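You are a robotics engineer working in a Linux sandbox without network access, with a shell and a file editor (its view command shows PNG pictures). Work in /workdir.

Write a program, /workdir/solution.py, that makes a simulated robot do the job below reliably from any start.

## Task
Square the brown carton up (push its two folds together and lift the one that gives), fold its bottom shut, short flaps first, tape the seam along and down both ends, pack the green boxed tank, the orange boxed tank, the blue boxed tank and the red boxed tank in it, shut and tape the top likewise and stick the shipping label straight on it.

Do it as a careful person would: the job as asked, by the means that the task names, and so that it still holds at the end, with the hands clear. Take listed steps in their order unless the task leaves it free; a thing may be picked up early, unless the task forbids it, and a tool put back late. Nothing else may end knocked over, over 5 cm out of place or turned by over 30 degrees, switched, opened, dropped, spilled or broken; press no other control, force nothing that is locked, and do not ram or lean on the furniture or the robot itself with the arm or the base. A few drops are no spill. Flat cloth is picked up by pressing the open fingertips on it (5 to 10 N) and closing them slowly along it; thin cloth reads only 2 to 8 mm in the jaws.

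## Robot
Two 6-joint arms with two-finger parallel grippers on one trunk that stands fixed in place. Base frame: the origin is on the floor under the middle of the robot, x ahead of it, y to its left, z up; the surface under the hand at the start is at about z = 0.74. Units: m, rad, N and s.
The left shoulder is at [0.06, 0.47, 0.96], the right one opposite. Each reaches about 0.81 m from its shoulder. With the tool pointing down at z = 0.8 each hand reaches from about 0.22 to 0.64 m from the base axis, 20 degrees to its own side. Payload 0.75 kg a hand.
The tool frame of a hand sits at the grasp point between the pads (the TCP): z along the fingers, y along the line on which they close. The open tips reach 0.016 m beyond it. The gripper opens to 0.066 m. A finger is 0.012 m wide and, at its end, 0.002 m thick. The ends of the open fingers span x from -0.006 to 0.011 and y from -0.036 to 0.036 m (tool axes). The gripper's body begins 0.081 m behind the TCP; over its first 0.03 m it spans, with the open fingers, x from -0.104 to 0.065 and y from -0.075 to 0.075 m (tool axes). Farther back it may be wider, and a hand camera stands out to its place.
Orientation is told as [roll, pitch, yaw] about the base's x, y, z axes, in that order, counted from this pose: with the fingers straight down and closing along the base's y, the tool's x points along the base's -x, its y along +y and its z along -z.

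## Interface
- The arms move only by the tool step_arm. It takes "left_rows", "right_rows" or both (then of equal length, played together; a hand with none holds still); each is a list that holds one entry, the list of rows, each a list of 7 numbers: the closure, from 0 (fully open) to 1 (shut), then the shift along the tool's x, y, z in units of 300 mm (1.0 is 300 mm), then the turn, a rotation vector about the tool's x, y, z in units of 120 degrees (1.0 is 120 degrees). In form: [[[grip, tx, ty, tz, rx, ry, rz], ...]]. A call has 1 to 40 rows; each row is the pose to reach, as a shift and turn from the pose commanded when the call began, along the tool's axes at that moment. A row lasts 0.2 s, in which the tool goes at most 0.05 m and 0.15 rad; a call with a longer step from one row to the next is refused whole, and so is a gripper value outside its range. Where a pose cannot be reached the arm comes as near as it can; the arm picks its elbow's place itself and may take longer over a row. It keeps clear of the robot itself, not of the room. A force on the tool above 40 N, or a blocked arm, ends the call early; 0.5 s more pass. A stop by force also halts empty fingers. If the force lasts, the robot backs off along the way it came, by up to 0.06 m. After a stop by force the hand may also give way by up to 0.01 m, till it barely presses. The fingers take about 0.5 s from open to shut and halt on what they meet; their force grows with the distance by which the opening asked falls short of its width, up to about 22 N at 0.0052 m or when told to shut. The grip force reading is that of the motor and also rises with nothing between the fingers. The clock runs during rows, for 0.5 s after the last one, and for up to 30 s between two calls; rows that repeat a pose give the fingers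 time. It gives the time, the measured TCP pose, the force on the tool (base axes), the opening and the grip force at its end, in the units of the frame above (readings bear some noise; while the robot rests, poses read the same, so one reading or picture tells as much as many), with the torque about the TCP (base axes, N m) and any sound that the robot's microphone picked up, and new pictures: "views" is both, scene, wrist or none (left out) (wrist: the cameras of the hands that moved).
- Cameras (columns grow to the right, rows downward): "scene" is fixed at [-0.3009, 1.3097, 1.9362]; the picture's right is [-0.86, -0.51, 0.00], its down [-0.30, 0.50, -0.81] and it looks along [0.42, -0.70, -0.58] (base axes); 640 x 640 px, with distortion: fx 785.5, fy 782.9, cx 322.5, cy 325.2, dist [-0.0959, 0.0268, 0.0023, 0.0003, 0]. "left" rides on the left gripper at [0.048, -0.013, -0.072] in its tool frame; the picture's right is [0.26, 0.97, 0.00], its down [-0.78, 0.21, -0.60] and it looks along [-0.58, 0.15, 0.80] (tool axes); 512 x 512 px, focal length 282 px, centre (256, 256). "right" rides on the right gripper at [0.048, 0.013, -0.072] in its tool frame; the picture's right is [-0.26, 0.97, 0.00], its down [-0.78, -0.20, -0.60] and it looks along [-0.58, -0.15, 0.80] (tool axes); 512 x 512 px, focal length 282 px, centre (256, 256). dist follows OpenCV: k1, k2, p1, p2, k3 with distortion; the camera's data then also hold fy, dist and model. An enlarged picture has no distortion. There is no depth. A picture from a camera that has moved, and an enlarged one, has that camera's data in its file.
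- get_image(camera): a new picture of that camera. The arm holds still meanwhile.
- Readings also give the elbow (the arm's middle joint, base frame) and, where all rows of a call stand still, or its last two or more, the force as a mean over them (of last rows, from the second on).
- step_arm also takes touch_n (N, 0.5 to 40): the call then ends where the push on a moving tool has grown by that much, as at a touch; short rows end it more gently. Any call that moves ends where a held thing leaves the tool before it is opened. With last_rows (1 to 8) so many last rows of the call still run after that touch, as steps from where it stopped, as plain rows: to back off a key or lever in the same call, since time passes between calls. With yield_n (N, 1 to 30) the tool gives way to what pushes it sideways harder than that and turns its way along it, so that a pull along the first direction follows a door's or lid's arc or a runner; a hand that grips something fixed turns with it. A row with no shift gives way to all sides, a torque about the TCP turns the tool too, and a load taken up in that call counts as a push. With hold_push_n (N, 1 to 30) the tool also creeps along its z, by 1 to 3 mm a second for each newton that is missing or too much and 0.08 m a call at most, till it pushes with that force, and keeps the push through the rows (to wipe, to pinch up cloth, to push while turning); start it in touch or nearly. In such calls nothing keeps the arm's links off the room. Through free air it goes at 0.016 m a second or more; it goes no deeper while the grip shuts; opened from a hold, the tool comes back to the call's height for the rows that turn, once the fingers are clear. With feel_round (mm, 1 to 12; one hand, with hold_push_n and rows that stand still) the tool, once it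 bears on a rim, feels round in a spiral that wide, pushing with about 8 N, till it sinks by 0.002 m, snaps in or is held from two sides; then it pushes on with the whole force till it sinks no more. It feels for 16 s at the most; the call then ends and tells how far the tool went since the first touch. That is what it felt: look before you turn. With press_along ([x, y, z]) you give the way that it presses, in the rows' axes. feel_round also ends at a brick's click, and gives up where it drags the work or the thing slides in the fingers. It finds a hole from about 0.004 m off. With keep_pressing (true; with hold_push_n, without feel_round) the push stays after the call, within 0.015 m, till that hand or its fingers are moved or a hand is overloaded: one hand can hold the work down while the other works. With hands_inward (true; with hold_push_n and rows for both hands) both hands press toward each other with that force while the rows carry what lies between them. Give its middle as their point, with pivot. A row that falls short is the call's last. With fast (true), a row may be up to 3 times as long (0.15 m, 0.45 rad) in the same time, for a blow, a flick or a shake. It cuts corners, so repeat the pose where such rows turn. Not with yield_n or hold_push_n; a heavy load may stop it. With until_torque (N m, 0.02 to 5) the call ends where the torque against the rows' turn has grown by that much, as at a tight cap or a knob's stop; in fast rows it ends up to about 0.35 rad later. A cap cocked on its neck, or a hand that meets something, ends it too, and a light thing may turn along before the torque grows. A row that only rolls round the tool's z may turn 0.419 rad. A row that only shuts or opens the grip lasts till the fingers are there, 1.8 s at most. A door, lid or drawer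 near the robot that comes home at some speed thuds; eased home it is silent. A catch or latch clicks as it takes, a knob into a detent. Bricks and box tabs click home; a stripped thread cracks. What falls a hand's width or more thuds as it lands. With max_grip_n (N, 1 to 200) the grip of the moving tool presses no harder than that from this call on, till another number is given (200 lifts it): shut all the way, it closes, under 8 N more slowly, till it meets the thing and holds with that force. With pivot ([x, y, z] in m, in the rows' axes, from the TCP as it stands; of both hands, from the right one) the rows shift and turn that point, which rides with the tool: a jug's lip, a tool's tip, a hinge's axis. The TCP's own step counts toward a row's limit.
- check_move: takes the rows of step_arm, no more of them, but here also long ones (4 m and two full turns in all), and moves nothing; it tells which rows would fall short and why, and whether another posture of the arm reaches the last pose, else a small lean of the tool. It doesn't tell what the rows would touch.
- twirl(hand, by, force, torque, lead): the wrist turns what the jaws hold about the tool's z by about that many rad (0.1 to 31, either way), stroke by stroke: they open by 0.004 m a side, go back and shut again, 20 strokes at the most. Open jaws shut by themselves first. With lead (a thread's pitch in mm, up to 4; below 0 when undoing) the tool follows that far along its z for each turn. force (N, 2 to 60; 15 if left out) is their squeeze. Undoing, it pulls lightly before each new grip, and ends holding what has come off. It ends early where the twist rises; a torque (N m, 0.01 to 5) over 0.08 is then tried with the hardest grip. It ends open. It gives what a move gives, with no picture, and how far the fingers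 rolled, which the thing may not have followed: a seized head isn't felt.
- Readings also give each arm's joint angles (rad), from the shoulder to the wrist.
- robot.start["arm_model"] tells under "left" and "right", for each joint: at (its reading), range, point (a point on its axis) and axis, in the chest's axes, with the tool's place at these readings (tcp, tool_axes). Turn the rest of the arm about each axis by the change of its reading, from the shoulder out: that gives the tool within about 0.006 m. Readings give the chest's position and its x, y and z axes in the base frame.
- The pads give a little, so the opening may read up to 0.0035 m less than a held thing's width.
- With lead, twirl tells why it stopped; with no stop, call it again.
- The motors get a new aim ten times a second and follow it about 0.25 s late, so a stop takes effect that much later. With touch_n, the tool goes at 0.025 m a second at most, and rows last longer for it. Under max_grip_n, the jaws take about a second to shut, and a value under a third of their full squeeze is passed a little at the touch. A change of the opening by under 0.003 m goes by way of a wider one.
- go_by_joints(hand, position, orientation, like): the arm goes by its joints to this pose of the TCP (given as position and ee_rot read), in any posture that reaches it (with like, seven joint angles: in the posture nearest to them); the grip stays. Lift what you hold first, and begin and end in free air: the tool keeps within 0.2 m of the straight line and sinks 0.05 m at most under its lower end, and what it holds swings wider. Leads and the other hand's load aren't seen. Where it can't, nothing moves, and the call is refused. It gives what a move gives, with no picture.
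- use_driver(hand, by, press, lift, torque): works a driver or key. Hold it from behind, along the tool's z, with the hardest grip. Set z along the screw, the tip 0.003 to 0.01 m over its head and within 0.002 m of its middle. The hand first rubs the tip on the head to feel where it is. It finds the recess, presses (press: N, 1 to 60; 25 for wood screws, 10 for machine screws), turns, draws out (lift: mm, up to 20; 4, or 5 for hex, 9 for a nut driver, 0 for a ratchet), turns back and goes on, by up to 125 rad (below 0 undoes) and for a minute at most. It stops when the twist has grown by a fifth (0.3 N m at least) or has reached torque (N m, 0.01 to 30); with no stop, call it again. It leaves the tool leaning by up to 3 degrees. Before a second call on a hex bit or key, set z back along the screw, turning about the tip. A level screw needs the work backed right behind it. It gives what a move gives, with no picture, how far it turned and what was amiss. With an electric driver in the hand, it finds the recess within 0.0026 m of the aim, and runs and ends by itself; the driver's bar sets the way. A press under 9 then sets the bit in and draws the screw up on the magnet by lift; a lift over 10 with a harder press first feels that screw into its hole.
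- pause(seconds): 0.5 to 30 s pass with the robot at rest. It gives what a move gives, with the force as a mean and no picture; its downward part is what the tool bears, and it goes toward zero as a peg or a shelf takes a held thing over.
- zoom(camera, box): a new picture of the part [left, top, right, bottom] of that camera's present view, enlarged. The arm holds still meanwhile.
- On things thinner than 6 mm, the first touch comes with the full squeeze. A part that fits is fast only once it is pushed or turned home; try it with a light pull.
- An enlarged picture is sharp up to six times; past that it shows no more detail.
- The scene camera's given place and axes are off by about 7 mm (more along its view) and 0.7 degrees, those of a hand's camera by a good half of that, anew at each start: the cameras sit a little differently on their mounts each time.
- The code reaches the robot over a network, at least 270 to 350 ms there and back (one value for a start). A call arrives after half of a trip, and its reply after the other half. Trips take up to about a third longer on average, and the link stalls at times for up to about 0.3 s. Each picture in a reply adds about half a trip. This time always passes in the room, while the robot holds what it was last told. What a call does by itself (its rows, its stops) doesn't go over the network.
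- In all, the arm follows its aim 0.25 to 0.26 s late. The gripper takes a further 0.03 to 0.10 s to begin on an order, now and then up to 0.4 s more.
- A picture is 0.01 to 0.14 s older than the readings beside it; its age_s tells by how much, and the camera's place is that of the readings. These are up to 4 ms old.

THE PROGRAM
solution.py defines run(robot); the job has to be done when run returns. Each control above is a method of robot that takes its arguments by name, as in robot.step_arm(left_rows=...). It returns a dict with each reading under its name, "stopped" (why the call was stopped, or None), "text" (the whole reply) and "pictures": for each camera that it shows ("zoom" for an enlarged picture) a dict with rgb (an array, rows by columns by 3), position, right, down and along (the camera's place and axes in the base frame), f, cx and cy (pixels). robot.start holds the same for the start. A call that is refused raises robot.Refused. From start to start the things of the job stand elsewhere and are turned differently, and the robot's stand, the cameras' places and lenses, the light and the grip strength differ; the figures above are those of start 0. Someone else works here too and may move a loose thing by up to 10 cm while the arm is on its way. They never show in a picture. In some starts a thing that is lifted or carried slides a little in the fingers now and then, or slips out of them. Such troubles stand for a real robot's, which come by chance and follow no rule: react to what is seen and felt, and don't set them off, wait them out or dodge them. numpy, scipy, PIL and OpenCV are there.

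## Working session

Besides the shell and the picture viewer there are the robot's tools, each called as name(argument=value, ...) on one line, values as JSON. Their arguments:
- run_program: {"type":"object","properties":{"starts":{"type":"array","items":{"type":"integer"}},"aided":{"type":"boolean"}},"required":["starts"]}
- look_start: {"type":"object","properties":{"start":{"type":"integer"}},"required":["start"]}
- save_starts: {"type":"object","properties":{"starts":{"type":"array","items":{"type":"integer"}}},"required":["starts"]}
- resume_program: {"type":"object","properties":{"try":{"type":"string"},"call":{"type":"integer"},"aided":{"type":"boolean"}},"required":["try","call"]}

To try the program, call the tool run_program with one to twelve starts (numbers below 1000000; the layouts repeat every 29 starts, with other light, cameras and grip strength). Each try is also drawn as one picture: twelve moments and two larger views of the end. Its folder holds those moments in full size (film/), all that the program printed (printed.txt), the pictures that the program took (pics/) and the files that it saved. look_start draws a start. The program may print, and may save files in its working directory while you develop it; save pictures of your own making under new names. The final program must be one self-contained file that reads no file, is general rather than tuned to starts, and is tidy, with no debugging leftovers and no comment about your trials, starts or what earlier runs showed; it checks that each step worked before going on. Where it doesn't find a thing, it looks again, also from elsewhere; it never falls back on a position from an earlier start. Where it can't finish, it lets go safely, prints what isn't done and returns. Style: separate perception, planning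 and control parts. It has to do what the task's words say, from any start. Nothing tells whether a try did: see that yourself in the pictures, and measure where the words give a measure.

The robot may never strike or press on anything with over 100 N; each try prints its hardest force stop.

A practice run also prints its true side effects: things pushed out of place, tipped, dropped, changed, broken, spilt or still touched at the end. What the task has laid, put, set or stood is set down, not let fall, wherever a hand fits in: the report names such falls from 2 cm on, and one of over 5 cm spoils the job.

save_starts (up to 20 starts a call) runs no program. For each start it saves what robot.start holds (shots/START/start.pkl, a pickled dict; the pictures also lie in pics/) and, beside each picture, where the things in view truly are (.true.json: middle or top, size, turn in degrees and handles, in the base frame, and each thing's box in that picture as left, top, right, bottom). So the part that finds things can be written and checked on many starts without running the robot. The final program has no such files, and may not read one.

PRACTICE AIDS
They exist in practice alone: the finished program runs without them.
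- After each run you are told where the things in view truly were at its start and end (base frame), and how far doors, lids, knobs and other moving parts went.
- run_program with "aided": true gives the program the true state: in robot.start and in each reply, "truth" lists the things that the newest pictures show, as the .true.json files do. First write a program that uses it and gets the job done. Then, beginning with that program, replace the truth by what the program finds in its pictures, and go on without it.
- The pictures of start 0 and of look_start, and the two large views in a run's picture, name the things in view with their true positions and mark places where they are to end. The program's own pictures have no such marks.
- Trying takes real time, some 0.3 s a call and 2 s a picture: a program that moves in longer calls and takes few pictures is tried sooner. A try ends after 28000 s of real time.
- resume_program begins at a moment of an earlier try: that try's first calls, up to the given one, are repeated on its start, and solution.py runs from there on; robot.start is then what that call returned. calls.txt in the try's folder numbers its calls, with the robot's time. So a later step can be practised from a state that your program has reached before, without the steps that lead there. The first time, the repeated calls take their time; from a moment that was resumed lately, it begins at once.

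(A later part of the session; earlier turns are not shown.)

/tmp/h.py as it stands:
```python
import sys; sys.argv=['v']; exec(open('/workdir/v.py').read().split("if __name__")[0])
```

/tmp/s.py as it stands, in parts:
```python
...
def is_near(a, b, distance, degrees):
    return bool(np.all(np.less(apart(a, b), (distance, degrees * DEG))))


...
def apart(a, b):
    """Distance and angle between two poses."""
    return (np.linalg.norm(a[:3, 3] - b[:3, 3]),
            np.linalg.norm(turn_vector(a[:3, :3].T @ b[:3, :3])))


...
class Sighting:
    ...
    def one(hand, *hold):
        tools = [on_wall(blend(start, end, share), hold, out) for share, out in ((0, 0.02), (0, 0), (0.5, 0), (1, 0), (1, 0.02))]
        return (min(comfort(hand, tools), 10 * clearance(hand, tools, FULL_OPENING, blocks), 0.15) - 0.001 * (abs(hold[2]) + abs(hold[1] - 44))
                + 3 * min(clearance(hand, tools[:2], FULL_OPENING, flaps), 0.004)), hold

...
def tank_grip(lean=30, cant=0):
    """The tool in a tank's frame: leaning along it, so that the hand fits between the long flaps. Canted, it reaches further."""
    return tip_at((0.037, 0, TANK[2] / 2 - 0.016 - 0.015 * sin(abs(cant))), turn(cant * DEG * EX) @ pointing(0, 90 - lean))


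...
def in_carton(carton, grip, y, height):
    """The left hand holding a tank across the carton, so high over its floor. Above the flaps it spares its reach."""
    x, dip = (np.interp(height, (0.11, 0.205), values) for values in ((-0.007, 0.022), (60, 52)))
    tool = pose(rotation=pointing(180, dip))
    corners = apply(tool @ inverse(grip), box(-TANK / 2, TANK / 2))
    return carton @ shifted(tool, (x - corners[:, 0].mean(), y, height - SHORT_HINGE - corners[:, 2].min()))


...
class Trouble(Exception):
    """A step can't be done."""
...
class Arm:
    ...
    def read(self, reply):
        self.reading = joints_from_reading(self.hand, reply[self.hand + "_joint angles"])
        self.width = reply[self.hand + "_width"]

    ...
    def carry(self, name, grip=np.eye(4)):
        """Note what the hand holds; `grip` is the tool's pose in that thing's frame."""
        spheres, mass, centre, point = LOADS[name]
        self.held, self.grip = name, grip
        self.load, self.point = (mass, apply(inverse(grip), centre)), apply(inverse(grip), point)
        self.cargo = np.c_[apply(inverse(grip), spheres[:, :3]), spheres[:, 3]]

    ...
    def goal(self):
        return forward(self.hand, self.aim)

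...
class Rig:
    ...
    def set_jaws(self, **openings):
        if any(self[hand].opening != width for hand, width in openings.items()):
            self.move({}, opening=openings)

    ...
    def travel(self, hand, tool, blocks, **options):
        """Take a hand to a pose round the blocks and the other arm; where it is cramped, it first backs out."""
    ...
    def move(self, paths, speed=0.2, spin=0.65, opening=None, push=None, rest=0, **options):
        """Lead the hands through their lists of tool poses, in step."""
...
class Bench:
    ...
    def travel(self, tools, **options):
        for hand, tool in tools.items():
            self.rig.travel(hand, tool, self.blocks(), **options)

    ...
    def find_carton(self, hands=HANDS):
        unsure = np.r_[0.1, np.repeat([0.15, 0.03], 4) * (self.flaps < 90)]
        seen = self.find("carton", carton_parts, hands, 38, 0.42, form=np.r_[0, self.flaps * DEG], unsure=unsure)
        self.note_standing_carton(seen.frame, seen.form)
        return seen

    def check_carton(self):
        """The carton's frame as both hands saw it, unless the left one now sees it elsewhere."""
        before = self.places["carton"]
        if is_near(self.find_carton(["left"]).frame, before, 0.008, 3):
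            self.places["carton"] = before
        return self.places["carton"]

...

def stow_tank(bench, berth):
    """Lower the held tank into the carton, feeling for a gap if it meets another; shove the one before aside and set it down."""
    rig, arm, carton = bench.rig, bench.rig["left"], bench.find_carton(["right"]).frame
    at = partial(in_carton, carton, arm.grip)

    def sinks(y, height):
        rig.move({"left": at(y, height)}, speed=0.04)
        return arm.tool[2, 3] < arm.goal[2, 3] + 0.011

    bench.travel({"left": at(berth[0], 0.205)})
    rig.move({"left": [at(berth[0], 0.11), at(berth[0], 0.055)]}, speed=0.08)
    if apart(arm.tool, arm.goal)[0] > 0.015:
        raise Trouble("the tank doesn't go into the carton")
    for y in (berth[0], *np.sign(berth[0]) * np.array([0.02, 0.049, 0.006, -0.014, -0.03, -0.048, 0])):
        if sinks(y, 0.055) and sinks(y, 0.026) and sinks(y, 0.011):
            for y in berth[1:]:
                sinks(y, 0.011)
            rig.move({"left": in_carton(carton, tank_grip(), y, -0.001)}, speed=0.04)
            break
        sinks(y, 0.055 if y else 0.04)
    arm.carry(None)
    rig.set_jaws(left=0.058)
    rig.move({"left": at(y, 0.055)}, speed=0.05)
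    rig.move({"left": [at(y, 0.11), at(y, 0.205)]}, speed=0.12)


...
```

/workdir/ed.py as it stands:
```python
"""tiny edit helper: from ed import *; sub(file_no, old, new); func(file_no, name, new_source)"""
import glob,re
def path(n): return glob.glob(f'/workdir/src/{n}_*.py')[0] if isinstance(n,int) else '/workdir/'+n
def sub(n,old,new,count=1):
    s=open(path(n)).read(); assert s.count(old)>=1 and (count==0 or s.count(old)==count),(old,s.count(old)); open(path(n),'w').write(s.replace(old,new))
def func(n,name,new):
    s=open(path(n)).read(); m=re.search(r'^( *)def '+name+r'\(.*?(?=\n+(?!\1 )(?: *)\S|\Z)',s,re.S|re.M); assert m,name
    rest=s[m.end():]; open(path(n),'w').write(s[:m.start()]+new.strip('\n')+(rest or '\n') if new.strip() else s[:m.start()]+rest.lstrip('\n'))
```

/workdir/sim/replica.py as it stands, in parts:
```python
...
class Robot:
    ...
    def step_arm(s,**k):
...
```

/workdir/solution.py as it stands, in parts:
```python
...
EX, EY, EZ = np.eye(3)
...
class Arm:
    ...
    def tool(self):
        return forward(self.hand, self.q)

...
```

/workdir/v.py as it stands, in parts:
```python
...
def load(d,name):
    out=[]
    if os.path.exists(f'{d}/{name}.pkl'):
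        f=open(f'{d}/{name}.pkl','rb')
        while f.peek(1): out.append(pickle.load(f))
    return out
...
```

```bash
cd /workdir; sed -n 28,135p src/6_control.py; sed -n 200,262p src/6_control.py
```

```text
class Arm:
    """One arm: what it reads, where it truly is, and what to command to get it somewhere."""

    def __init__(self, hand, reply):
        self.hand = hand
        self.zero = np.zeros(6)             # true minus read joint angles
        self.mount = CAMERA_MOUNT[hand]
        self.gain = np.ones(3)              # undoes the colour cast of its camera
        self.play = FRICTION_PLAY.copy()
        self.side = np.zeros(6)             # the way each joint moved last
        self.trim = np.zeros(6)             # learnt correction of the command
        self.push = np.zeros(3)             # force that the tool is to exert
        self.opening = FULL_OPENING
        self.carry(None)
        self.read(reply)
        self.aim = self.q.copy()
        self.command = forward(hand, self.reading)
        self.unsure = True                  # the commanded pose is only an estimate

    def read(self, reply):
        self.reading = joints_from_reading(self.hand, reply[self.hand + "_joint angles"])
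        self.width = reply[self.hand + "_width"]

    def recalibrate(self, zero, mount):
        self.aim, self.zero, self.mount = self.aim + zero - self.zero, zero, mount

    def carry(self, name, grip=np.eye(4)):
        """Note what the hand holds; `grip` is the tool's pose in that thing's frame."""
        spheres, mass, centre, point = LOADS[name]
        self.held, self.grip = name, grip
        self.load, self.point = (mass, apply(inverse(grip), centre)), apply(inverse(grip), point)
        self.cargo = np.c_[apply(inverse(grip), spheres[:, :3]), spheres[:, 3]]

    @property
    def q(self):
        return self.reading + self.zero

    @property
    def tool(self):
        return forward(self.hand, self.q)

    @property
    def goal(self):
        return forward(self.hand, self.aim)

    @property
    def tip(self):
        return apply(self.tool, TIP)

    @property
    def has_lost_load(self):
        return self.load[0] > 0 and self.width < 0.012

    def spheres(self, qs, laden=True):
        return arm_spheres(self.hand, qs, np.vstack([hand_spheres(self.hand, self.width), *[self.cargo] * laden]))

    def lead(self, q, push):
        """By how much the commanded angles have to lead for the joints to bear the weights and a push."""
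        frames = link_frames(self.hand, q)
        own = sum(joint_torques(frames, apply(frames[link], centre), -9.81 * mass * EZ, link)
                  for link, mass, centre in LINK_MASSES)
        outer = joint_torques(frames, apply(frames[-1], self.load[1]), 9.81 * self.load[0] * EZ)
        outer += joint_torques(frames, apply(frames[-1], self.point), push)
        return outer / STIFFNESS - own / SAG_STIFFNESS

    def command_for(self, q, side, push):
        return forward(self.hand, q - self.zero + self.lead(q, push) + side * self.play + self.trim)

    def pressing(self, directions):
        """The force (N) that the joints' give shows along the z axis of `directions`, and the give there (m / N).

        Little force is expected along the x axis.
        """
        frames = link_frames(self.hand, self.q)
        given = nearest_posture(self.hand, self.command, self.reading)[0] - self.reading - self.lead(self.q, 0 * EZ)
        levers = np.array([joint_torques(frames, apply(frames[-1], self.point), way) for way in directions.T])
        weighed = levers / TORQUE_NOISE ** 2
        if abs(self.reading[4]) < 0.12:     # the two rolls of a nearly straight wrist can't be told apart
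            weighed[:, [3, 5]] = 0
        force = np.linalg.solve(weighed @ levers.T + np.diag([1, 0.01, 0.01]), weighed @ (given * STIFFNESS))
        return force[2], levers[2] ** 2 @ (1 / STIFFNESS)

    def rows_for(self, tools, push):
        """(joint aim, friction side, command) for each wanted tool pose."""
        q, side, rows = self.aim, self.side, []
        for tool in tools:
            after, spare = nearest_posture(self.hand, tool, q)
            if spare < -0.004 or joint_room(after) < 0:
                raise Trouble(f"the {self.hand} hand can't reach where it has to go")
            side = np.clip(side + (after - q) / 0.002, -1, 1)
            q = after
            rows.append((q, side, self.command_for(q, side, push)))
        return rows

    def encode(self, commands):
        """The robot's rows for a list of commanded poses."""
        closure = float(1 - self.opening / FULL_OPENING)
        return [[closure, *(offset_of(inverse(self.command) @ command) / np.repeat([0.3, 120 * DEG], 3)).tolist()] for command in commands]

    def arrive(self, aim, side, command):
        """Note a reached row; with the wrist nearly straight the robot may have chosen its other posture."""
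        self.aim, self.side, self.command = nearest_posture(self.hand, forward(self.hand, aim), self.q)[0], side, command

    def cut_short(self, why):
        """Take over the commanded pose that the robot has set after a call that ended early."""
        self.command = self.command_for(self.q, np.zeros(6), self.push / 2) if "left the tool" in why else forward(self.hand, self.reading)
        arm.trim, options = np.zeros(6), {"speed": 0.24, "spin": 0.72, "push": {hand: 0 * EZ}, **options}
        self.move({hand: joint_path(hand, [arm.aim, *corners, end])}, **options)

    def move(self, paths, speed=0.2, spin=0.65, opening=None, push=None, rest=0, **options):
        """Lead the hands through their lists of tool poses, in step."""
        paths = {hand: [path] if isinstance(path, np.ndarray) else list(path) for hand, path in paths.items()}
        for hand, width in (opening or {}).items():
            self[hand].opening = width
            paths.setdefault(hand, [self[hand].goal] * max(map(len, paths.values()), default=1))
        tools = sample_paths({hand: [self[hand].goal] + path for hand, path in paths.items()}, speed, spin)
        rows = {}
        for hand, path in tools.items():
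            arm = self[hand]
            wanted = np.asarray((push or {}).get(hand, arm.push), float)
            rows[hand] = arm.rows_for(path, wanted)
            rows[hand] += rows[hand][-1:] * rest
            arm.push = wanted
        self.play(rows, options)

    def split(self, rows):
        """Cut rows that are longer than the robot takes."""
        out = {hand: [] for hand in rows}
        last = {hand: (self[hand].aim, None, self[hand].command) for hand in rows}
        for step in zip(*rows.values()):
            step = dict(zip(rows, step))
            gaps = np.array([(*apart(last[hand][2], row[2]), np.abs(row[0] - last[hand][0]).max()) for hand, row in step.items()])
            parts = int((gaps / [ROW_SHIFT, ROW_TURN, ROW_JOINT]).max()) + 1
            for hand, (q, side, command) in step.items():
                before, _, commanded = last[hand]
                out[hand] += [(before + share * (q - before), side, blend(commanded, command, share))
                              for share in np.linspace(0, 1, parts + 1)[1:]]
            last = step
        return out

    def play(self, rows, options):
        """Send rows, call by call; they go on after a stop for a slip if the hands still have their loads."""
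        while any(rows.values()):
            rows = self.split(rows)
            part = {hand: all_rows[:CALL_ROWS] for hand, all_rows in rows.items()}
            arguments = {hand + "_rows": [self[hand].encode([row[2] for row in some])] for hand, some in part.items()}
            reply = self.take(self.robot.step_arm(**arguments, **options))
            stopped, done = reply["stopped"], CALL_ROWS
            for hand, some in part.items():
                if stopped or "out of reach" in reply["text"]:
                    self[hand].cut_short(stopped or "")
                else:
                    self[hand].arrive(*some[-1])
            if "out of reach" in reply["text"]:
                raise Trouble("a hand can't reach where it has to go")
            if any(arm.has_lost_load for arm in self.arms.values()):
                raise Trouble("a hand has lost what it held")
            if stopped and "left the tool" in stopped:
                done = int(re.search(r"row (\d+)|$", stopped).group(1) or CALL_ROWS)
            elif stopped:
                raise Trouble(stopped)
            rows = {hand: all_rows[done:] or all_rows[-1:] * bool(stopped) for hand, all_rows in rows.items()}

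    def push(self, forces, rest=2):
        self.move({hand: self[hand].goal for hand in forces}, push=forces, rest=rest)

    def shift(self, offsets, **options):
        self.move({hand: shifted(self[hand].goal, offset) for hand, offset in offsets.items()}, **options)
```

```bash
cd /workdir; grep -n "^ *29[01]\b" runs/064_start87/calls.txt | cut -c1-900; python3 - <<'E'
exec(open('/tmp/h.py').read())
R=load('runs/064_start87','rec')
r=[r for r in R if r['n']==290][0]
print(r.keys())
E
cat mk.py | head -70; ./v.py calls 063:63 '280-296' ckf | cut -c1-200
```

```text
290:290 640.4 s step_arm
291:291 643.2 s step_arm
dict_keys(['stopped', 'text', 'time', 'left_position', 'left_ee_rot', 'left_ft_force', 'left_wrist_torque', 'left_width', 'left_grasp_force', 'left_joint angles', 'left_elbow', 'right_position', 'right_ee_rot', 'right_ft_force', 'right_wrist_torque', 'right_width', 'right_grasp_force', 'right_joint angles', 'right_elbow', "left joints allow a turn about the tool's z of", 'chest position', 'chest axes', 'truth', 'n', 'call', 'args', 'wall', 'who', 'zero', 'carton', 'grip'])
#!/usr/bin/env python3
"""mk.py final | mk.py LAST [from=RUN:STEP] [shots=regex] [out=file] [extra=file]"""
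import sys,glob,pickle,os
os.chdir('/workdir'); kw=dict(a.split('=',1) for a in sys.argv[2:]); F=sorted(glob.glob('src/*.py')); T=[open(f).read() for f in F]; s=''.join(T)
if sys.argv[1]!='final':
    R=None
    if 'from' in kw:
        run,step=kw['from'].split(':'); f=open(glob.glob(f'{run}/marks.pkl' if '/' in run else f'runs/{run}*/marks.pkl')[0],'rb')
        while (m:=pickle.load(f))['step']!=int(step): pass
        if 'at' in kw: m.update(n=int(kw['at']),mid=True)
        R=pickle.dumps(m); print('resume at call',m['n'])
    s+=open('exp/harness.py').read()+f"JOBLINE={''.join(T[:-1]).count(chr(10))}; ENDLINE={s.count(chr(10))}; LAST={sys.argv[1]}; SHOTS={kw.get('shots','')!r}; RESUME={R!r}\n"+(open(kw['extra']).read() if 'extra' in kw else '')
open(kw.get('out','solution.py'),'w').write(s)
# 63
283 579 C420,-22,792 az176 th87.6 t0 K-19,-44,-24/1 K-14,50,-17/0  
284 590 C420,-22,792 az176 th87.6 t0 K-19,-44,-24/1 K-15,50,-23/0  
285 594 C420,-22,792 az176 th87.6 t0 K-19,-44,-24/1 K-15,50,-24/0  
286 595 C418,-22,792 az176 th87.6 t0 K-19,-44,-24/1 K-15,49,-24/0  
287 596 C418,-22,792 az176 th87.6 t0 K-19,-44,-24/1 K-15,49,-24/0  
288 506 C418,-22,792 az176 th87.6 t0 K-19,-44,-24/1 K-15,49,-24/0  
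289 509 C418,-22,792 az176 th87.6 t0 K-20,-44,-24/1 K-15,49,-24/-0  
291 517 C418,-22,792 az176 th87.6 t0 K-19,-44,-24/1 K-15,49,-24/0  
292 518 C418,-22,792 az176 th87.6 t0 K-19,-44,-24/1 K-15,49,-24/0  
293 519 C418,-22,792 az176 th87.6 t0 K-20,-44,-24/1 K-15,49,-24/-0  
294 520 C418,-22,792 az176 th87.6 t0 K-20,-44,-24/1 K-15,49,-24/-0  
295 532 C418,-22,792 az176 th87.6 t0 K-20,-44,-24/1 K-15,49,-24/-0  
296 69 C418,-22,792 az176 th87.6 t0 K-20,-44,-24/1 K-15,49,-24/-0  
```

```bash
cd /workdir; cat > /tmp/mkraw.py <<'E'
import sys; A=sys.argv[1:]
exec(open('/tmp/h.py').read())
R=load('runs/'+A[0],'rec'); r=[r for r in R if r['n']==int(A[1])][0]; r0=[r for r in R if r['n']==int(A[1])-1][0]
rows=np.array(r['args']['left_rows'][0]); up=tool(r0,'left')[:3,:3].T@EZ
rise=float(A[2]); rows[:,1:4]+=np.linspace(0,1,len(rows)+1)[1:,None]*up*rise/0.3
print(len(rows), np.round(rows[:,1:4]*300@tool(r0,'left')[:3,:3].T,1).tolist())
open('solution.py','w').write(f'''
def show(r):
    print([(t["name"][-9:],[round(1000*v) for v in t["centre"]],t.get("tilt")) for t in r["truth"] if t["name"] in ("boxed tank","brown carton") and t["centre"][1]<0.15], r["left_ft_force"])
def run(robot):
    show(robot.start)
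    show(robot.step_arm(left_rows=[{rows.tolist()!r}]))
''')
E
python3 /tmp/mkraw.py 064_start87 290 0
```

```text
10 [[14.3, -2.1, 5.9], [21.8, -1.5, 5.7], [29.3, -0.9, 5.6], [36.8, -0.4, 5.4], [44.2, 0.2, 5.3], [51.7, 0.7, 5.2], [59.1, 1.3, 5.1], [66.5, 1.8, 5.0], [74.0, 2.4, 4.9], [81.4, 2.9, 4.8]]
```

resume_program(try="064_start87", call=289, aided=true)

```text
start 87: the program ran to its end; ended at 641 s after 1 calls; force stops 0; side effects: boxed orange is still touched; boxed green is still touched; picture: runs/065_start87/film.png
truly, at the start (base frame, m): brown carton middle [0.44, 0.07, 0.742], turned -90.0 degrees; boxed tank middle [0.35, 0.275, 0.761], turned 3.0 degrees; brown carton inside top [0.395, 0.07, 0.823], turned -90.0 degrees; boxed tank middle [0.32, 0.394, 0.761], turned 75.0 degrees; boxed tank middle [0.482, 0.33, 0.761], turned 173.0 degrees; boxed tank middle [0.459, 0.461, 0.761], turned 29.0 degrees; shipping label middle [0.555, -0.45, 0.815], turned -90.0 degrees; brown carton back bottom flap middle [0.349, -0.09, 0.751], turned to 0.0 degrees (shut 90.0, open 0.0); brown carton back wall middle [0.44, -0.09, 0.751], turned to 178.0 degrees (shut 90.0, open 0.0); brown carton front bottom flap middle [0.349, 0.07, 0.742], turned to 0.0 degrees (shut 90.0, open 0.0); brown carton left bottom flap middle [0.353, 0.115, 0.748], turned to 0.0 degrees (shut 90.0, open 0.0); brown carton back top flap middle [0.531, -0.09, 0.751], turned to 0.0 degrees (shut 90.0, open 0.0); brown carton left wall middle [0.44, 0.115, 0.748], turned to 2.0 degrees (shut 90.0, open 0.0); brown carton front top flap middle [0.531, 0.07, 0.742], turned to 0.0 degrees (shut 90.0, open 0.0); brown carton left top flap middle [0.527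, 0.115, 0.748], turned to 0.0 degrees (shut 90.0, open 0.0); red tape gun middle [0.459, -0.316, 0.769], turned 2.0 degrees
truly, at the end (base frame, m): brown carton middle [0.416, -0.093, 0.792], turned -178.0 degrees; boxed tank middle [0.5, -0.017, 0.768], turned -86.0 degrees; boxed tank middle [0.447, -0.02, 0.784], turned -87.0 degrees; boxed tank middle [0.482, 0.33, 0.761], turned 173.0 degrees; boxed tank middle [0.459, 0.461, 0.761], turned 29.0 degrees; shipping label middle [0.555, -0.45, 0.815], turned -90.0 degrees; brown carton front bottom flap middle [0.414, -0.053, 0.742], turned to 90.1 degrees (shut 90.0, open 0.0); brown carton left bottom flap middle [0.496, -0.009, 0.745], turned to 89.8 degrees (shut 90.0, open 0.0); brown carton front top flap middle [0.416, -0.105, 0.882], turned to -16.8 degrees (shut 90.0, open 0.0); brown carton left wall middle [0.537, -0.006, 0.792], turned to 88.3 degrees (shut 90.0, open 0.0); brown carton back bottom flap middle [0.406, 0.029, 0.742], turned to 90.0 degrees (shut 90.0, open 0.0); brown carton left top flap middle [0.537, -0.006, 0.88], turned to 0.0 degrees (shut 90.0, open 0.0); brown carton back wall middle [0.404, 0.07, 0.792], turned to 91.7 degrees (shut 90.0, open 0.0); brown carton right bottom flap middle [0.324, -0.014, 0.746], turned to 89.8 degrees (shut 90.0, open 0.0); brown carton back top flap middle [0.403, 0.082, 0.882], turned to -16.7 degrees (shut 90.0, open 0.0); brown carton right wall middle [0.283, -0.017, 0.792], turned to 88.3 degrees (shut 90.0, open 0.0)
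truly, parts that move: brown carton back bottom flap turns from 90 (shut) to 0 (open) degrees: 0 at the start, 0 to 90.3 on the way, 90 at the end; brown carton back wall turns from 90 (shut) to 0 (open) degrees: 178 at the start, 45 to 178 on the way, 91.7 at the end; brown carton front bottom flap turns from 90 (shut) to 0 (open) degrees: 0 at the start, -1.3 to 90.3 on the way, 90.1 at the end; brown carton left bottom flap turns from 90 (shut) to 0 (open) degrees: 0 at the start, 0 to 126.8 on the way, 89.8 at the end; brown carton back top flap turns from 90 (shut) to 0 (open) degrees: 0 at the start, -33.4 to 4.8 on the way, -16.7 at the end; brown carton left wall turns from 90 (shut) to 0 (open) degrees: 2 at the start, 2 to 135 on the way, 88.3 at the end; brown carton front top flap turns from 90 (shut) to 0 (open) degrees: 0 at the start, -33.7 to 5.2 on the way, -16.8 at the end; brown carton left top flap turns from 90 (shut) to 0 (open) degrees: 0 at the start, 0 to 0 on the way, 0 at the end
[('wn carton', [415, -93, 792], 90), ('oxed tank', [444, -17, 767], 5), ('oxed tank', [375, -18, 781], 0)] [1.6, -0.7, 0.9]
[('wn carton', [416, -93, 792], 90), ('oxed tank', [500, -17, 768], 0), ('oxed tank', [447, -20, 784], 1)] [-8.0, 7.6, 2.2]
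```

```bash
cd /workdir; python3 /tmp/mkraw.py 064_start87 290 -0.010
```

```text
10 [[14.3, -2.1, 4.9], [21.8, -1.5, 3.7], [29.3, -0.9, 2.6], [36.8, -0.4, 1.4], [44.2, 0.2, 0.3], [51.7, 0.7, -0.8], [59.1, 1.3, -1.9], [66.5, 1.8, -3.0], [74.0, 2.4, -4.1], [81.4, 2.9, -5.2]]
```

resume_program(try="064_start87", call=289, aided=true)

```text
start 87: the program ran to its end; ended at 641 s after 1 calls; force stops 0; side effects: boxed orange is still touched; boxed green is still touched; picture: runs/066_start87/film.png
truly, at the start (base frame, m): brown carton middle [0.44, 0.07, 0.742], turned -90.0 degrees; boxed tank middle [0.35, 0.275, 0.761], turned 3.0 degrees; brown carton inside top [0.395, 0.07, 0.823], turned -90.0 degrees; boxed tank middle [0.32, 0.394, 0.761], turned 75.0 degrees; boxed tank middle [0.482, 0.33, 0.761], turned 173.0 degrees; boxed tank middle [0.459, 0.461, 0.761], turned 29.0 degrees; shipping label middle [0.555, -0.45, 0.815], turned -90.0 degrees; brown carton back bottom flap middle [0.349, -0.09, 0.751], turned to 0.0 degrees (shut 90.0, open 0.0); brown carton back wall middle [0.44, -0.09, 0.751], turned to 178.0 degrees (shut 90.0, open 0.0); brown carton front bottom flap middle [0.349, 0.07, 0.742], turned to 0.0 degrees (shut 90.0, open 0.0); brown carton left bottom flap middle [0.353, 0.115, 0.748], turned to 0.0 degrees (shut 90.0, open 0.0); brown carton back top flap middle [0.531, -0.09, 0.751], turned to 0.0 degrees (shut 90.0, open 0.0); brown carton left wall middle [0.44, 0.115, 0.748], turned to 2.0 degrees (shut 90.0, open 0.0); brown carton front top flap middle [0.531, 0.07, 0.742], turned to 0.0 degrees (shut 90.0, open 0.0); brown carton left top flap middle [0.527, 0.115, 0.748], turned to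 0.0 degrees (shut 90.0, open 0.0); red tape gun middle [0.459, -0.316, 0.769], turned 2.0 degrees
truly, at the end (base frame, m): brown carton middle [0.457, -0.093, 0.792], turned -178.0 degrees; boxed tank middle [0.502, -0.02, 0.769], turned -85.0 degrees; boxed tank middle [0.445, -0.023, 0.778], turned -88.0 degrees; boxed tank middle [0.482, 0.33, 0.761], turned 173.0 degrees; boxed tank middle [0.459, 0.461, 0.761], turned 29.0 degrees; shipping label middle [0.555, -0.45, 0.815], turned -90.0 degrees; brown carton front top flap middle [0.458, -0.105, 0.882], turned to -16.8 degrees (shut 90.0, open 0.0); brown carton back bottom flap middle [0.447, 0.029, 0.742], turned to 90.0 degrees (shut 90.0, open 0.0); brown carton right bottom flap middle [0.365, -0.014, 0.746], turned to 89.8 degrees (shut 90.0, open 0.0); brown carton back wall middle [0.446, 0.07, 0.792], turned to 91.7 degrees (shut 90.0, open 0.0); brown carton right wall middle [0.325, -0.017, 0.792], turned to 88.3 degrees (shut 90.0, open 0.0); brown carton left wall middle [0.578, -0.006, 0.792], turned to 88.3 degrees (shut 90.0, open 0.0); brown carton right top flap middle [0.325, -0.017, 0.88], turned to -0.0 degrees (shut 90.0, open 0.0); brown carton back top flap middle [0.445, 0.082, 0.882], turned to -16.7 degrees (shut 90.0, open 0.0); brown carton left top flap middle [0.578, -0.006, 0.88], turned to 0.0 degrees (shut 90.0, open 0.0); red tape gun middle [0.468, -0.327, 0.769], turned 1.0 degrees
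truly, parts that move: brown carton back bottom flap turns from 90 (shut) to 0 (open) degrees: 0 at the start, 0 to 90 on the way, 90 at the end; brown carton back wall turns from 90 (shut) to 0 (open) degrees: 178 at the start, 91.7 to 178 on the way, 91.7 at the end; brown carton front bottom flap turns from 90 (shut) to 0 (open) degrees: 0 at the start, 0 to 0 on the way, 0 at the end; brown carton left bottom flap turns from 90 (shut) to 0 (open) degrees: 0 at the start, 0 to 0 on the way, 0 at the end; brown carton back top flap turns from 90 (shut) to 0 (open) degrees: 0 at the start, -16.7 to 0 on the way, -16.7 at the end; brown carton left wall turns from 90 (shut) to 0 (open) degrees: 2 at the start, 2 to 88.3 on the way, 88.3 at the end; brown carton front top flap turns from 90 (shut) to 0 (open) degrees: 0 at the start, -16.9 to 0 on the way, -16.8 at the end; brown carton left top flap turns from 90 (shut) to 0 (open) degrees: 0 at the start, 0 to 0 on the way, 0 at the end
[('wn carton', [415, -93, 792], 90), ('oxed tank', [444, -17, 767], 5), ('oxed tank', [375, -18, 781], 0)] [1.6, -0.7, 0.9]
[('wn carton', [457, -93, 792], 90), ('oxed tank', [502, -20, 769], 11), ('oxed tank', [445, -23, 778], 1)] [-8.5, 7.5, 4.1]
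```

```bash
cd /workdir; sed -i 's|rows\[:,1:4\]+=np.linspace(0,1,len(rows)+1)\[1:,None\]\*up\*rise/0.3|rows[:,1:4]+=np.minimum(np.linspace(0,1,len(rows)+1)[1:,None]/0.6,1)*up*rise/0.3|' /tmp/mkraw.py; python3 /tmp/mkraw.py 064_start87 290 0.010; grep -n "check_carton" src/*.py; sed -n 135,163p src/7_job.py
```

```text
10 [[14.3, -2.1, 7.6], [21.8, -1.5, 9.0], [29.3, -0.9, 10.6], [36.8, -0.4, 12.1], [44.2, 0.2, 13.6], [51.7, 0.7, 15.2], [59.1, 1.3, 15.1], [66.5, 1.8, 15.0], [74.0, 2.4, 14.9], [81.4, 2.9, 14.8]]
src/7_job.py:88:    def check_carton(self):
src/7_job.py:456:            run_tape(bench, bench.check_carton())
src/7_job.py:695:            top = top_of(bench.check_carton())
def let_go(bench):
    """Back both hands off and put down what they hold; what has slipped out is expected below the hand."""
    rig = bench.rig
    for arm in rig.arms.values():
        if arm.has_lost_load:
            bench.note(arm.held, level(arm.tool @ inverse(arm.grip), bench.places[arm.held][2, 3]))
            arm.carry(None)
    for hand, arm in rig.arms.items():
        for offset in (0.05 * EZ - 0.02 * arm.goal[:3, 2], 0.04 * unit(SHOULDER[hand] + 0.5 * EZ - arm.tip)):
            with suppress(Trouble):
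                rig.shift({hand: offset}, speed=0.05, push=NO_PUSH)
                break
    if rig["right"].held == "gun":
        put_gun_back(bench)
    if rig["left"].held:
        set_tank_down(bench, bench.places[rig["left"].held])
    rig["right"].carry(None)
    rig.set_jaws(left=FULL_OPENING, right=FULL_OPENING)


@contextmanager
def recovering(bench):
    """If there is trouble, free the hands for another try."""
    try:
        yield
    except Trouble as trouble:
        print(f"Setback: {trouble}.")
        let_go(bench)
```

resume_program(try="064_start87", call=289, aided=true)

```text
start 87: the program ran to its end; ended at 641 s after 1 calls; force stops 0; side effects: boxed orange is still touched; picture: runs/067_start87/film.png
truly, at the start (base frame, m): brown carton middle [0.44, 0.07, 0.742], turned -90.0 degrees; boxed tank middle [0.35, 0.275, 0.761], turned 3.0 degrees; brown carton inside top [0.395, 0.07, 0.823], turned -90.0 degrees; boxed tank middle [0.32, 0.394, 0.761], turned 75.0 degrees; boxed tank middle [0.482, 0.33, 0.761], turned 173.0 degrees; boxed tank middle [0.459, 0.461, 0.761], turned 29.0 degrees; shipping label middle [0.555, -0.45, 0.815], turned -90.0 degrees; brown carton back bottom flap middle [0.349, -0.09, 0.751], turned to 0.0 degrees (shut 90.0, open 0.0); brown carton back wall middle [0.44, -0.09, 0.751], turned to 178.0 degrees (shut 90.0, open 0.0); brown carton front bottom flap middle [0.349, 0.07, 0.742], turned to 0.0 degrees (shut 90.0, open 0.0); brown carton left bottom flap middle [0.353, 0.115, 0.748], turned to 0.0 degrees (shut 90.0, open 0.0); brown carton back top flap middle [0.531, -0.09, 0.751], turned to 0.0 degrees (shut 90.0, open 0.0); brown carton left wall middle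 [0.44, 0.115, 0.748], turned to 2.0 degrees (shut 90.0, open 0.0); brown carton front top flap middle [0.531, 0.07, 0.742], turned to 0.0 degrees (shut 90.0, open 0.0); brown carton left top flap middle [0.527, 0.115, 0.748], turned to 0.0 degrees (shut 90.0, open 0.0); red tape gun middle [0.459, -0.316, 0.769], turned 2.0 degrees
truly, at the end (base frame, m): brown carton middle [0.415, -0.093, 0.792], turned -178.0 degrees; boxed tank middle [0.499, -0.015, 0.768], turned -87.0 degrees; boxed tank middle [0.447, -0.017, 0.792], turned -87.0 degrees; boxed tank middle [0.482, 0.33, 0.761], turned 173.0 degrees; boxed tank middle [0.459, 0.461, 0.761], turned 29.0 degrees; shipping label middle [0.555, -0.45, 0.815], turned -90.0 degrees; brown carton front top flap middle [0.416, -0.105, 0.882], turned to -16.8 degrees (shut 90.0, open 0.0); brown carton left wall middle [0.536, -0.006, 0.792], turned to 88.3 degrees (shut 90.0, open 0.0); brown carton back bottom flap middle [0.406, 0.029, 0.742], turned to 90.0 degrees (shut 90.0, open 0.0); brown carton left top flap middle [0.536, -0.006, 0.88], turned to 0.0 degrees (shut 90.0, open 0.0); brown carton back wall middle [0.404, 0.07, 0.792], turned to 91.7 degrees (shut 90.0, open 0.0); brown carton right bottom flap middle [0.323, -0.014, 0.746], turned to 89.8 degrees (shut 90.0, open 0.0); brown carton back top flap middle [0.403, 0.082, 0.882], turned to -16.7 degrees (shut 90.0, open 0.0); brown carton right wall middle [0.283, -0.017, 0.792], turned to 88.3 degrees (shut 90.0, open 0.0); brown carton right top flap middle [0.283, -0.017, 0.88], turned to -0.0 degrees (shut 90.0, open 0.0); red tape gun middle [0.468, -0.327, 0.769], turned 1.0 degrees
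truly, parts that move: brown carton back bottom flap turns from 90 (shut) to 0 (open) degrees: 0 at the start, 0 to 90 on the way, 90 at the end; brown carton back wall turns from 90 (shut) to 0 (open) degrees: 178 at the start, 91.7 to 178 on the way, 91.7 at the end; brown carton front bottom flap turns from 90 (shut) to 0 (open) degrees: 0 at the start, 0 to 0 on the way, 0 at the end; brown carton left bottom flap turns from 90 (shut) to 0 (open) degrees: 0 at the start, 0 to 0 on the way, 0 at the end; brown carton back top flap turns from 90 (shut) to 0 (open) degrees: 0 at the start, -16.7 to 0 on the way, -16.7 at the end; brown carton left wall turns from 90 (shut) to 0 (open) degrees: 2 at the start, 2 to 88.3 on the way, 88.3 at the end; brown carton front top flap turns from 90 (shut) to 0 (open) degrees: 0 at the start, -16.9 to 0 on the way, -16.8 at the end; brown carton left top flap turns from 90 (shut) to 0 (open) degrees: 0 at the start, 0 to 0 on the way, 0 at the end
[('wn carton', [415, -93, 792], 90), ('oxed tank', [444, -17, 767], 5), ('oxed tank', [375, -18, 781], 0)] [1.6, -0.7, 0.9]
[('wn carton', [415, -93, 792], 90), ('oxed tank', [499, -15, 768], 0), ('oxed tank', [447, -17, 792], 0)] [-7.7, 7.7, 0.6]
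```

```bash
cd /workdir; cat > /tmp/e.py <<'E'
from ed import *
sub(7,'''    def check_carton(self):
        """The carton's frame as both hands saw it, unless the left one now sees it elsewhere."""
        before = self.places["carton"]
        if is_near(self.find_carton(["left"]).frame, before, 0.008, 3):''','''    def check_carton(self, hand="left"):
        """The carton's frame as it was seen before, unless one hand now sees it elsewhere."""
        before = self.places["carton"]
        if is_near(self.find_carton([hand]).frame, before, 0.008, 3):''')
func(7,'stow_tank','''def shove_aside(bench, start, end):
    """Push the tank before along the floor with the held one. Rising helps it onto the short flap, where it would wedge."""
    for _ in range(3):
        carton = bench.places["carton"]
        way = (start, 0.008), (0.4 * start + 0.6 * end, 0.018), (end, 0.018)
        bench.rig.move({"left": [in_carton(carton, bench.rig["left"].grip, *step) for step in way]}, speed=0.04)
        if bench.check_carton("right") is carton:
            return


def stow_tank(bench, berth):
    """Lower the held tank into the carton, feeling for a gap if it meets another; shove the one before aside and set it down."""
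    rig, arm = bench.rig, bench.rig["left"]

    def at(y, height):
        return in_carton(bench.places["carton"], arm.grip, y, height)

    def sinks(y, height):
        rig.move({"left": at(y, height)}, speed=0.04)
        return arm.tool[2, 3] < arm.goal[2, 3] + 0.011

    bench.find_carton(["right"])
    bench.travel({"left": at(berth[0], 0.205)})
    rig.move({"left": [at(berth[0], 0.11), at(berth[0], 0.055)]}, speed=0.08)
    if apart(arm.tool, arm.goal)[0] > 0.015:
        raise Trouble("the tank doesn't go into the carton")
    for y in (berth[0], *np.sign(berth[0]) * np.array([0.02, 0.049, 0.006, -0.014, -0.03, -0.048, 0])):
        if sinks(y, 0.055) and sinks(y, 0.026) and sinks(y, 0.008):
            if berth[1:]:
                shove_aside(bench, y, berth[1])
                y = berth[2]
                sinks(y, 0.018)
            rig.move({"left": in_carton(bench.places["carton"], tank_grip(), y, -0.001)}, speed=0.04)
            break
        sinks(y, 0.055 if y else 0.04)
    way_out = [at(y, height) for height in (0.055, 0.11, 0.205)]
    arm.carry(None)
    rig.set_jaws(left=0.058)
    rig.move({"left": way_out[0]}, speed=0.05)
    rig.move({"left": way_out[1:]}, speed=0.12)
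''')
E
PYTHONPATH=. python3 /tmp/e.py; ./lint.py; ./mk.py 8 out=/tmp/s.py; cat two.sh; ./two.sh 0 5 q=3 2>&1 | tail -30 | cut -c1-220
```

```text
unused: set()
search unused {'merit'}
2171 lines; longest 149 ; over 140: 6
#!/bin/bash
# two.sh A B [args]: two local layouts side by side
a=$1; b=$2; shift 2
(./loc.py $a "$@" > /tmp/la.txt 2>&1 & ./loc.py $b "$@" > /tmp/lb.txt 2>&1; wait); cat /tmp/la.txt; echo ======; cat /tmp/lb.txt
seen 830s [406 -67] 138 [2 90 90 90 90 90 90 90 90] | seen 883s [408 -64] 138 [2 90 90 90 90 90 90 90 90] | FAIL 381 Trouble("the label isn't straight on the carton") stick_label:716 887s
TIGHT ?r.far=10 276l.q6=7 272l.q6=8 272l.q2=6 434r.s=11
CONTACTS feeder~gun.roller@42.7-704.1 left.finger1~table@42.8-44.4 right.finger1~table@42.9-46.9 left.finger0~table@72.0-73.2 carton.front-bottom~right.cam@171.0-179.6 carton~gun.roller@258.6-770.9 carton~gun.plate2@264.
MOVED carton 222 gun 7 green 430 orange 401 blue 430 red 519
sim 887s wall 131s
======
seen 812s [406 -66] 138 [2 90 90 90 90 90 90 90 90] | seen 865s [408 -64] 138 [2 90 90 90 90 90 90 90 90] | FAIL 373 Trouble("the label isn't straight on the carton") stick_label:716 869s
TIGHT 523l.s=12 538l.s=12 276l.q6=7 272l.q6=8 272l.q2=6 434r.s=11
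CONTACTS left.finger1~table@39.7-41.3 right.finger1~table@39.8-41.3 left.finger0~table@69.0-70.1 carton.front-bottom~right.cam@167.6-176.1 carton~gun.roller@253.5-754.9 carton~gun.plate2@259.6-756.9 carton~gun.roll@301.7
MOVED carton 226 gun 4 green 445 orange 443 blue 377 red 489
sim 869s wall 130s
```

```bash
cd /workdir; grep CONTACTS /tmp/la.txt /tmp/lb.txt | cut -c1-1200; sed -n 186,202p src/6_control.py; sed -n 1,138p src/4_travel.py
```

```text
/tmp/la.txt:CONTACTS feeder~gun.roller@42.7-704.1 left.finger1~table@42.8-44.4 right.finger1~table@42.9-46.9 left.finger0~table@72.0-73.2 carton.front-bottom~right.cam@171.0-179.6 carton~gun.roller@258.6-770.9 carton~gun.plate2@264.8-772.9 carton~gun.roll@309.2-776.2 left.finger0~tank.green@440.4-534.7 left.finger1~tank.green@440.4-457.7 carton~tank.green@456.8-886.8 left.finger0~tank.orange@472.7-498.7 left.finger1~tank.orange@472.7-565.1 tank.green~tank.orange@489.5-493.1 carton~tank.orange@496.5-886.8 left.finger0~tank.blue@511.3-565.1 left.finger1~tank.blue@511.3-533.7 tank.blue~tank.orange@525.8-529.3 carton~tank.blue@532.6-886.8 left.finger0~tank.red@547.7-564.0 left.finger1~tank.red@547.7-564.0 carton~tank.red@563.2-886.8 carton.back-top~left.bracket@580.5-588.9
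/tmp/lb.txt:CONTACTS left.finger1~table@39.7-41.3 right.finger1~table@39.8-41.3 left.finger0~table@69.0-70.1 carton.front-bottom~right.cam@167.6-176.1 carton~gun.roller@253.5-754.9 carton~gun.plate2@259.6-756.9 carton~gun.roll@301.7-760.2 left.finger1~tank.green@431.7-449.4 left.finger0~tank.green@431.7-523.3 carton~tank.green@448.6-869.2 left.finger0~tank.orange@463.2-488.2 left.finger1~tank.orange@463.2-551.8 tank.green~tank.orange@479.3-482.8 carton~tank.orange@486.1-869.2 left.finger0~tank.blue@500.0-551.8 left.finger1~tank.blue@500.0-523.5 tank.blue~tank.orange@514.6-518.0 carton~tank.blue@521.4-869.2 left.finger0~tank.red@535.0-550.7 left.finger1~tank.red@535.0-550.7 carton~tank.red@549.9-869.2 carton.back-top~left.bracket@567.2-575.5
                self.jump(arm.hand, arm.goal, like=arm.aim)

    def travel(self, hand, tool, blocks, **options):
        """Take a hand to a pose round the blocks and the other arm; where it is cramped, it first backs out."""
        self.sync(hand)
        arm, beside = self[hand], self.beside(hand)
        (end, _), spare = postures(hand, tool)
        for back in (0, 0.05, 0.11):
            corners = plan_travel(backed_off(hand, arm.aim, back), backed_off(hand, end, back),
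                                  lambda qs: gaps_to(*arm.spheres(qs), blocks, beside))
            if corners is not None and spare > -0.004:
                break
        else:
            raise Trouble(f"there is no free way for the {hand} hand")
        arm.trim, options = np.zeros(6), {"speed": 0.24, "spin": 0.72, "push": {hand: 0 * EZ}, **options}
        self.move({hand: joint_path(hand, [arm.aim, *corners, end])}, **options)



# ======================================================================
# Planning: free travel
# ======================================================================

TRAVEL_MARGIN = 0.025
NO_SPHERES = np.full((1, 3), 9.0), 0
TRAVEL_WEIGHT = np.array([0.5, 0.5, 0.4, 0.15, 0.2, 0.1])   # m that the hand's parts go for each rad


def block(low, high, frame=np.eye(4)):
    """An obstacle: the box between two corners given in a frame."""
    return inverse(frame @ pose(np.add(low, high) / 2)), np.abs(np.subtract(high, low)) / 2


def block_of(corners):
    """The obstacle that a placed box is."""
    sides = corners[[4, 2, 1]] - corners[0]
    lengths = np.linalg.norm(sides, axis=1)
    return inverse(pose(corners.mean(axis=0), sides.T / lengths)), lengths / 2


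def hand_spheres(hand, opening):
    """Spheres (x, y, z, radius in the tool frame) that cover a hand."""
    fingers = [(0.002, side * (opening / 2 + out), z, radius) for side in (-1, 1)
               for out, z, radius in ((0.002, 0.008, 0.01), (0.007, -0.015, 0.016), (0.012, -0.048, 0.028))]
    rail = [(0, y, -0.084, 0.026) for y in (-0.055, -0.02, 0.02, 0.055)]
    camera = (0.053, 0.015 if hand == "right" else -0.015, -0.08, 0.02)
    return np.array(fingers + rail + [camera, (0, 0, -0.135, 0.044), (-0.08, 0, -0.115, 0.038), (0, 0, -0.195, 0.046)])


def arm_spheres(hand, qs, on_tool):
    """Centres of the spheres that cover an arm, for each row of joint angles, and their radii."""
    position, rotation, joints = np.tile(SHOULDER[hand], (len(qs), 1)), np.eye(3), []
    for angles, axis, link in zip(np.transpose(qs), JOINT_AXIS, LINK):
        rotation = rotation @ Rotation.from_rotvec(np.outer(angles, axis)).as_matrix()
        position = position + rotation @ link
        joints.append(position)
    forearm = np.linspace(joints[1], joints[2], 6, endpoint=False, axis=1)
    tool = position[:, None] + on_tool[:, :3] @ rotation.transpose(0, 2, 1)
    return np.concatenate([forearm, tool], axis=1), np.r_[np.full(6, 0.04), on_tool[:, 3]]


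def gaps_to(centres, radii, blocks, spheres=NO_SPHERES):
    """For each placing of an arm, its distance from each block and from a cluster of spheres."""
    gaps = [np.linalg.norm(np.maximum(np.abs(apply(back, centres)) - half, 0), axis=2) for back, half in blocks]
    gaps.append((cdist(centres.reshape(-1, 3), spheres[0]) - spheres[1]).min(axis=1).reshape(centres.shape[:2]))
    return (np.array(gaps) - radii).min(axis=2).T


def joint_line(a, b, step):
    return np.linspace(a, b, int(np.linalg.norm((b - a) * TRAVEL_WEIGHT) / step) + 2)


def joint_path(hand, corners):
    return [forward(hand, q) for a, b in zip(corners, corners[1:]) for q in joint_line(a, b, 0.015)[1:]]


def backed_off(hand, q, distance):
    """The joint angles with the hand drawn back and up."""
    tool = forward(hand, q)
    return nearest_posture(hand, shifted(tool, distance * unit(EZ - tool[:3, 2])), q)[0]


def plan_travel(start, end, gaps):
    """Corners of a short path in joint space along which `gaps` stay wide, or None."""
    ends = np.array([start, end])
    at_ends = gaps(ends)

    def free(qs):
        away = cdist(qs * TRAVEL_WEIGHT, ends * TRAVEL_WEIGHT)
        needed = np.minimum((at_ends - 0.004 + 0.15 * away[:, :, None]).min(axis=1), TRAVEL_MARGIN)
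        return (gaps(qs) >= needed).all(axis=1)

    def joined(a, b):
        return free(joint_line(a, b, 0.015)).all()

    if joined(start, end):
        return ends
    random = np.random.default_rng(0)
    for spread in (0.1, 0.15, 0.25):
        nodes = start + random.choice([0, 0.25, 0.5, 0.75, 1], (250, 1)) * (end - start)
        nodes += random.normal(size=nodes.shape) * random.uniform(0, spread, (250, 1)) / np.maximum(TRAVEL_WEIGHT, 0.25)
        nodes = np.clip(nodes, JOINT_LOW + 0.1, JOINT_HIGH - 0.1)
        nodes = nodes[free(nodes) & (nodes[:, 4] >= min(0.3, *ends[:, 4]))]
        firsts = np.array([start] + [node for node in nodes if joined(start, node)])
        seconds = np.array([end] + [node for node in nodes if joined(node, end)])
        a, b = firsts * TRAVEL_WEIGHT, seconds * TRAVEL_WEIGHT
        lengths = cdist(a, a[:1]) + cdist(a, b) + cdist(b[:1], b)
        order = np.argsort(lengths, axis=None)
        for pair in order[np.unique(np.geomspace(1, len(order), 600).astype(int)) - 1]:
            first, second = firsts[pair // len(b)], seconds[pair % len(b)]
            if joined(first, second):
                return tighten([start, first, second, end], joined)
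    return None


def tighten(corners, joined):
    """Pull a path taut, as far as its corners stay joined."""
    for _ in range(2):
        corners = corners[:1] + [q for a, b in zip(corners, corners[1:]) for q in ((a + b) / 2, b)]
        for share in (1, 0.5, 1, 0.5, 0.25, 0.5):
            for k in range(1, len(corners) - 1):
                moved = corners[k] + share * ((corners[k - 1] + corners[k + 1]) / 2 - corners[k])
                if joined(corners[k - 1], moved) and joined(moved, corners[k + 1]):
                    corners[k] = moved
    return corners


def furniture(edge):
    """What the arms keep out of: the table that begins at `edge`, the robot's stand, the wall and the leaning leaflet."""
    return [block((0.1, -1, 0.6), (1, 1, TABLE)), block((-0.2, -0.38, 0.6), (0.19, 0.38, 0.83)),
            block((edge + 0.555, -1, 0.6), (1, 1, 1.6)), block((edge + 0.345, -0.14, TABLE), (1, 0.6, 0.8)),
            block((edge + 0.38, -0.14, TABLE), (1, 0.6, 0.9)), block((edge + 0.43, -0.14, TABLE), (1, 0.6, 1.005))]


def comfort(hand, tools):
    """How far (rad) a path stays from the joints' ends, from full stretch and from a straight wrist."""
    trail, room = follow(hand, postures(hand, tools[0])[0][0], list(tools))
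    return min(room, min(q[4] for q in trail) - 0.1)


def clearance(hand, tools, opening, blocks, beside=NO_SPHERES):
    qs = [postures(hand, tool)[0][0] for tool in tools]
    return gaps_to(*arm_spheres(hand, qs, hand_spheres(hand, opening)), blocks, beside).min()


def vantage(hand, target, view, blocks, beside):
    """A tool pose from which the hand's camera sees a target, about as wished: azimuth, dip, distance and spin."""
    mount, random = CAMERA_MOUNT[hand], np.random.default_rng(0)
    for k in range(400):
        azimuth, dip, distance, spin = view + random.normal(size=4) * (20, 8, 0.04, 25) * k / 100
        rotation = pointing(azimuth, dip, spin) @ axes(mount[:3, :3] @ (0, -0.35, 1), x=EX).T
        tool = pose(target - distance * heading(azimuth * DEG, dip * DEG) - rotation @ mount[:3, 3], rotation)
        if comfort(hand, [tool]) > 0.15 and clearance(hand, [tool], FULL_OPENING, blocks, beside) > 0.025:
            return tool
    return None
```

```bash
cd /workdir; ./mk.py 8; cp -r src old/src_068
```

```text
(no output)
```

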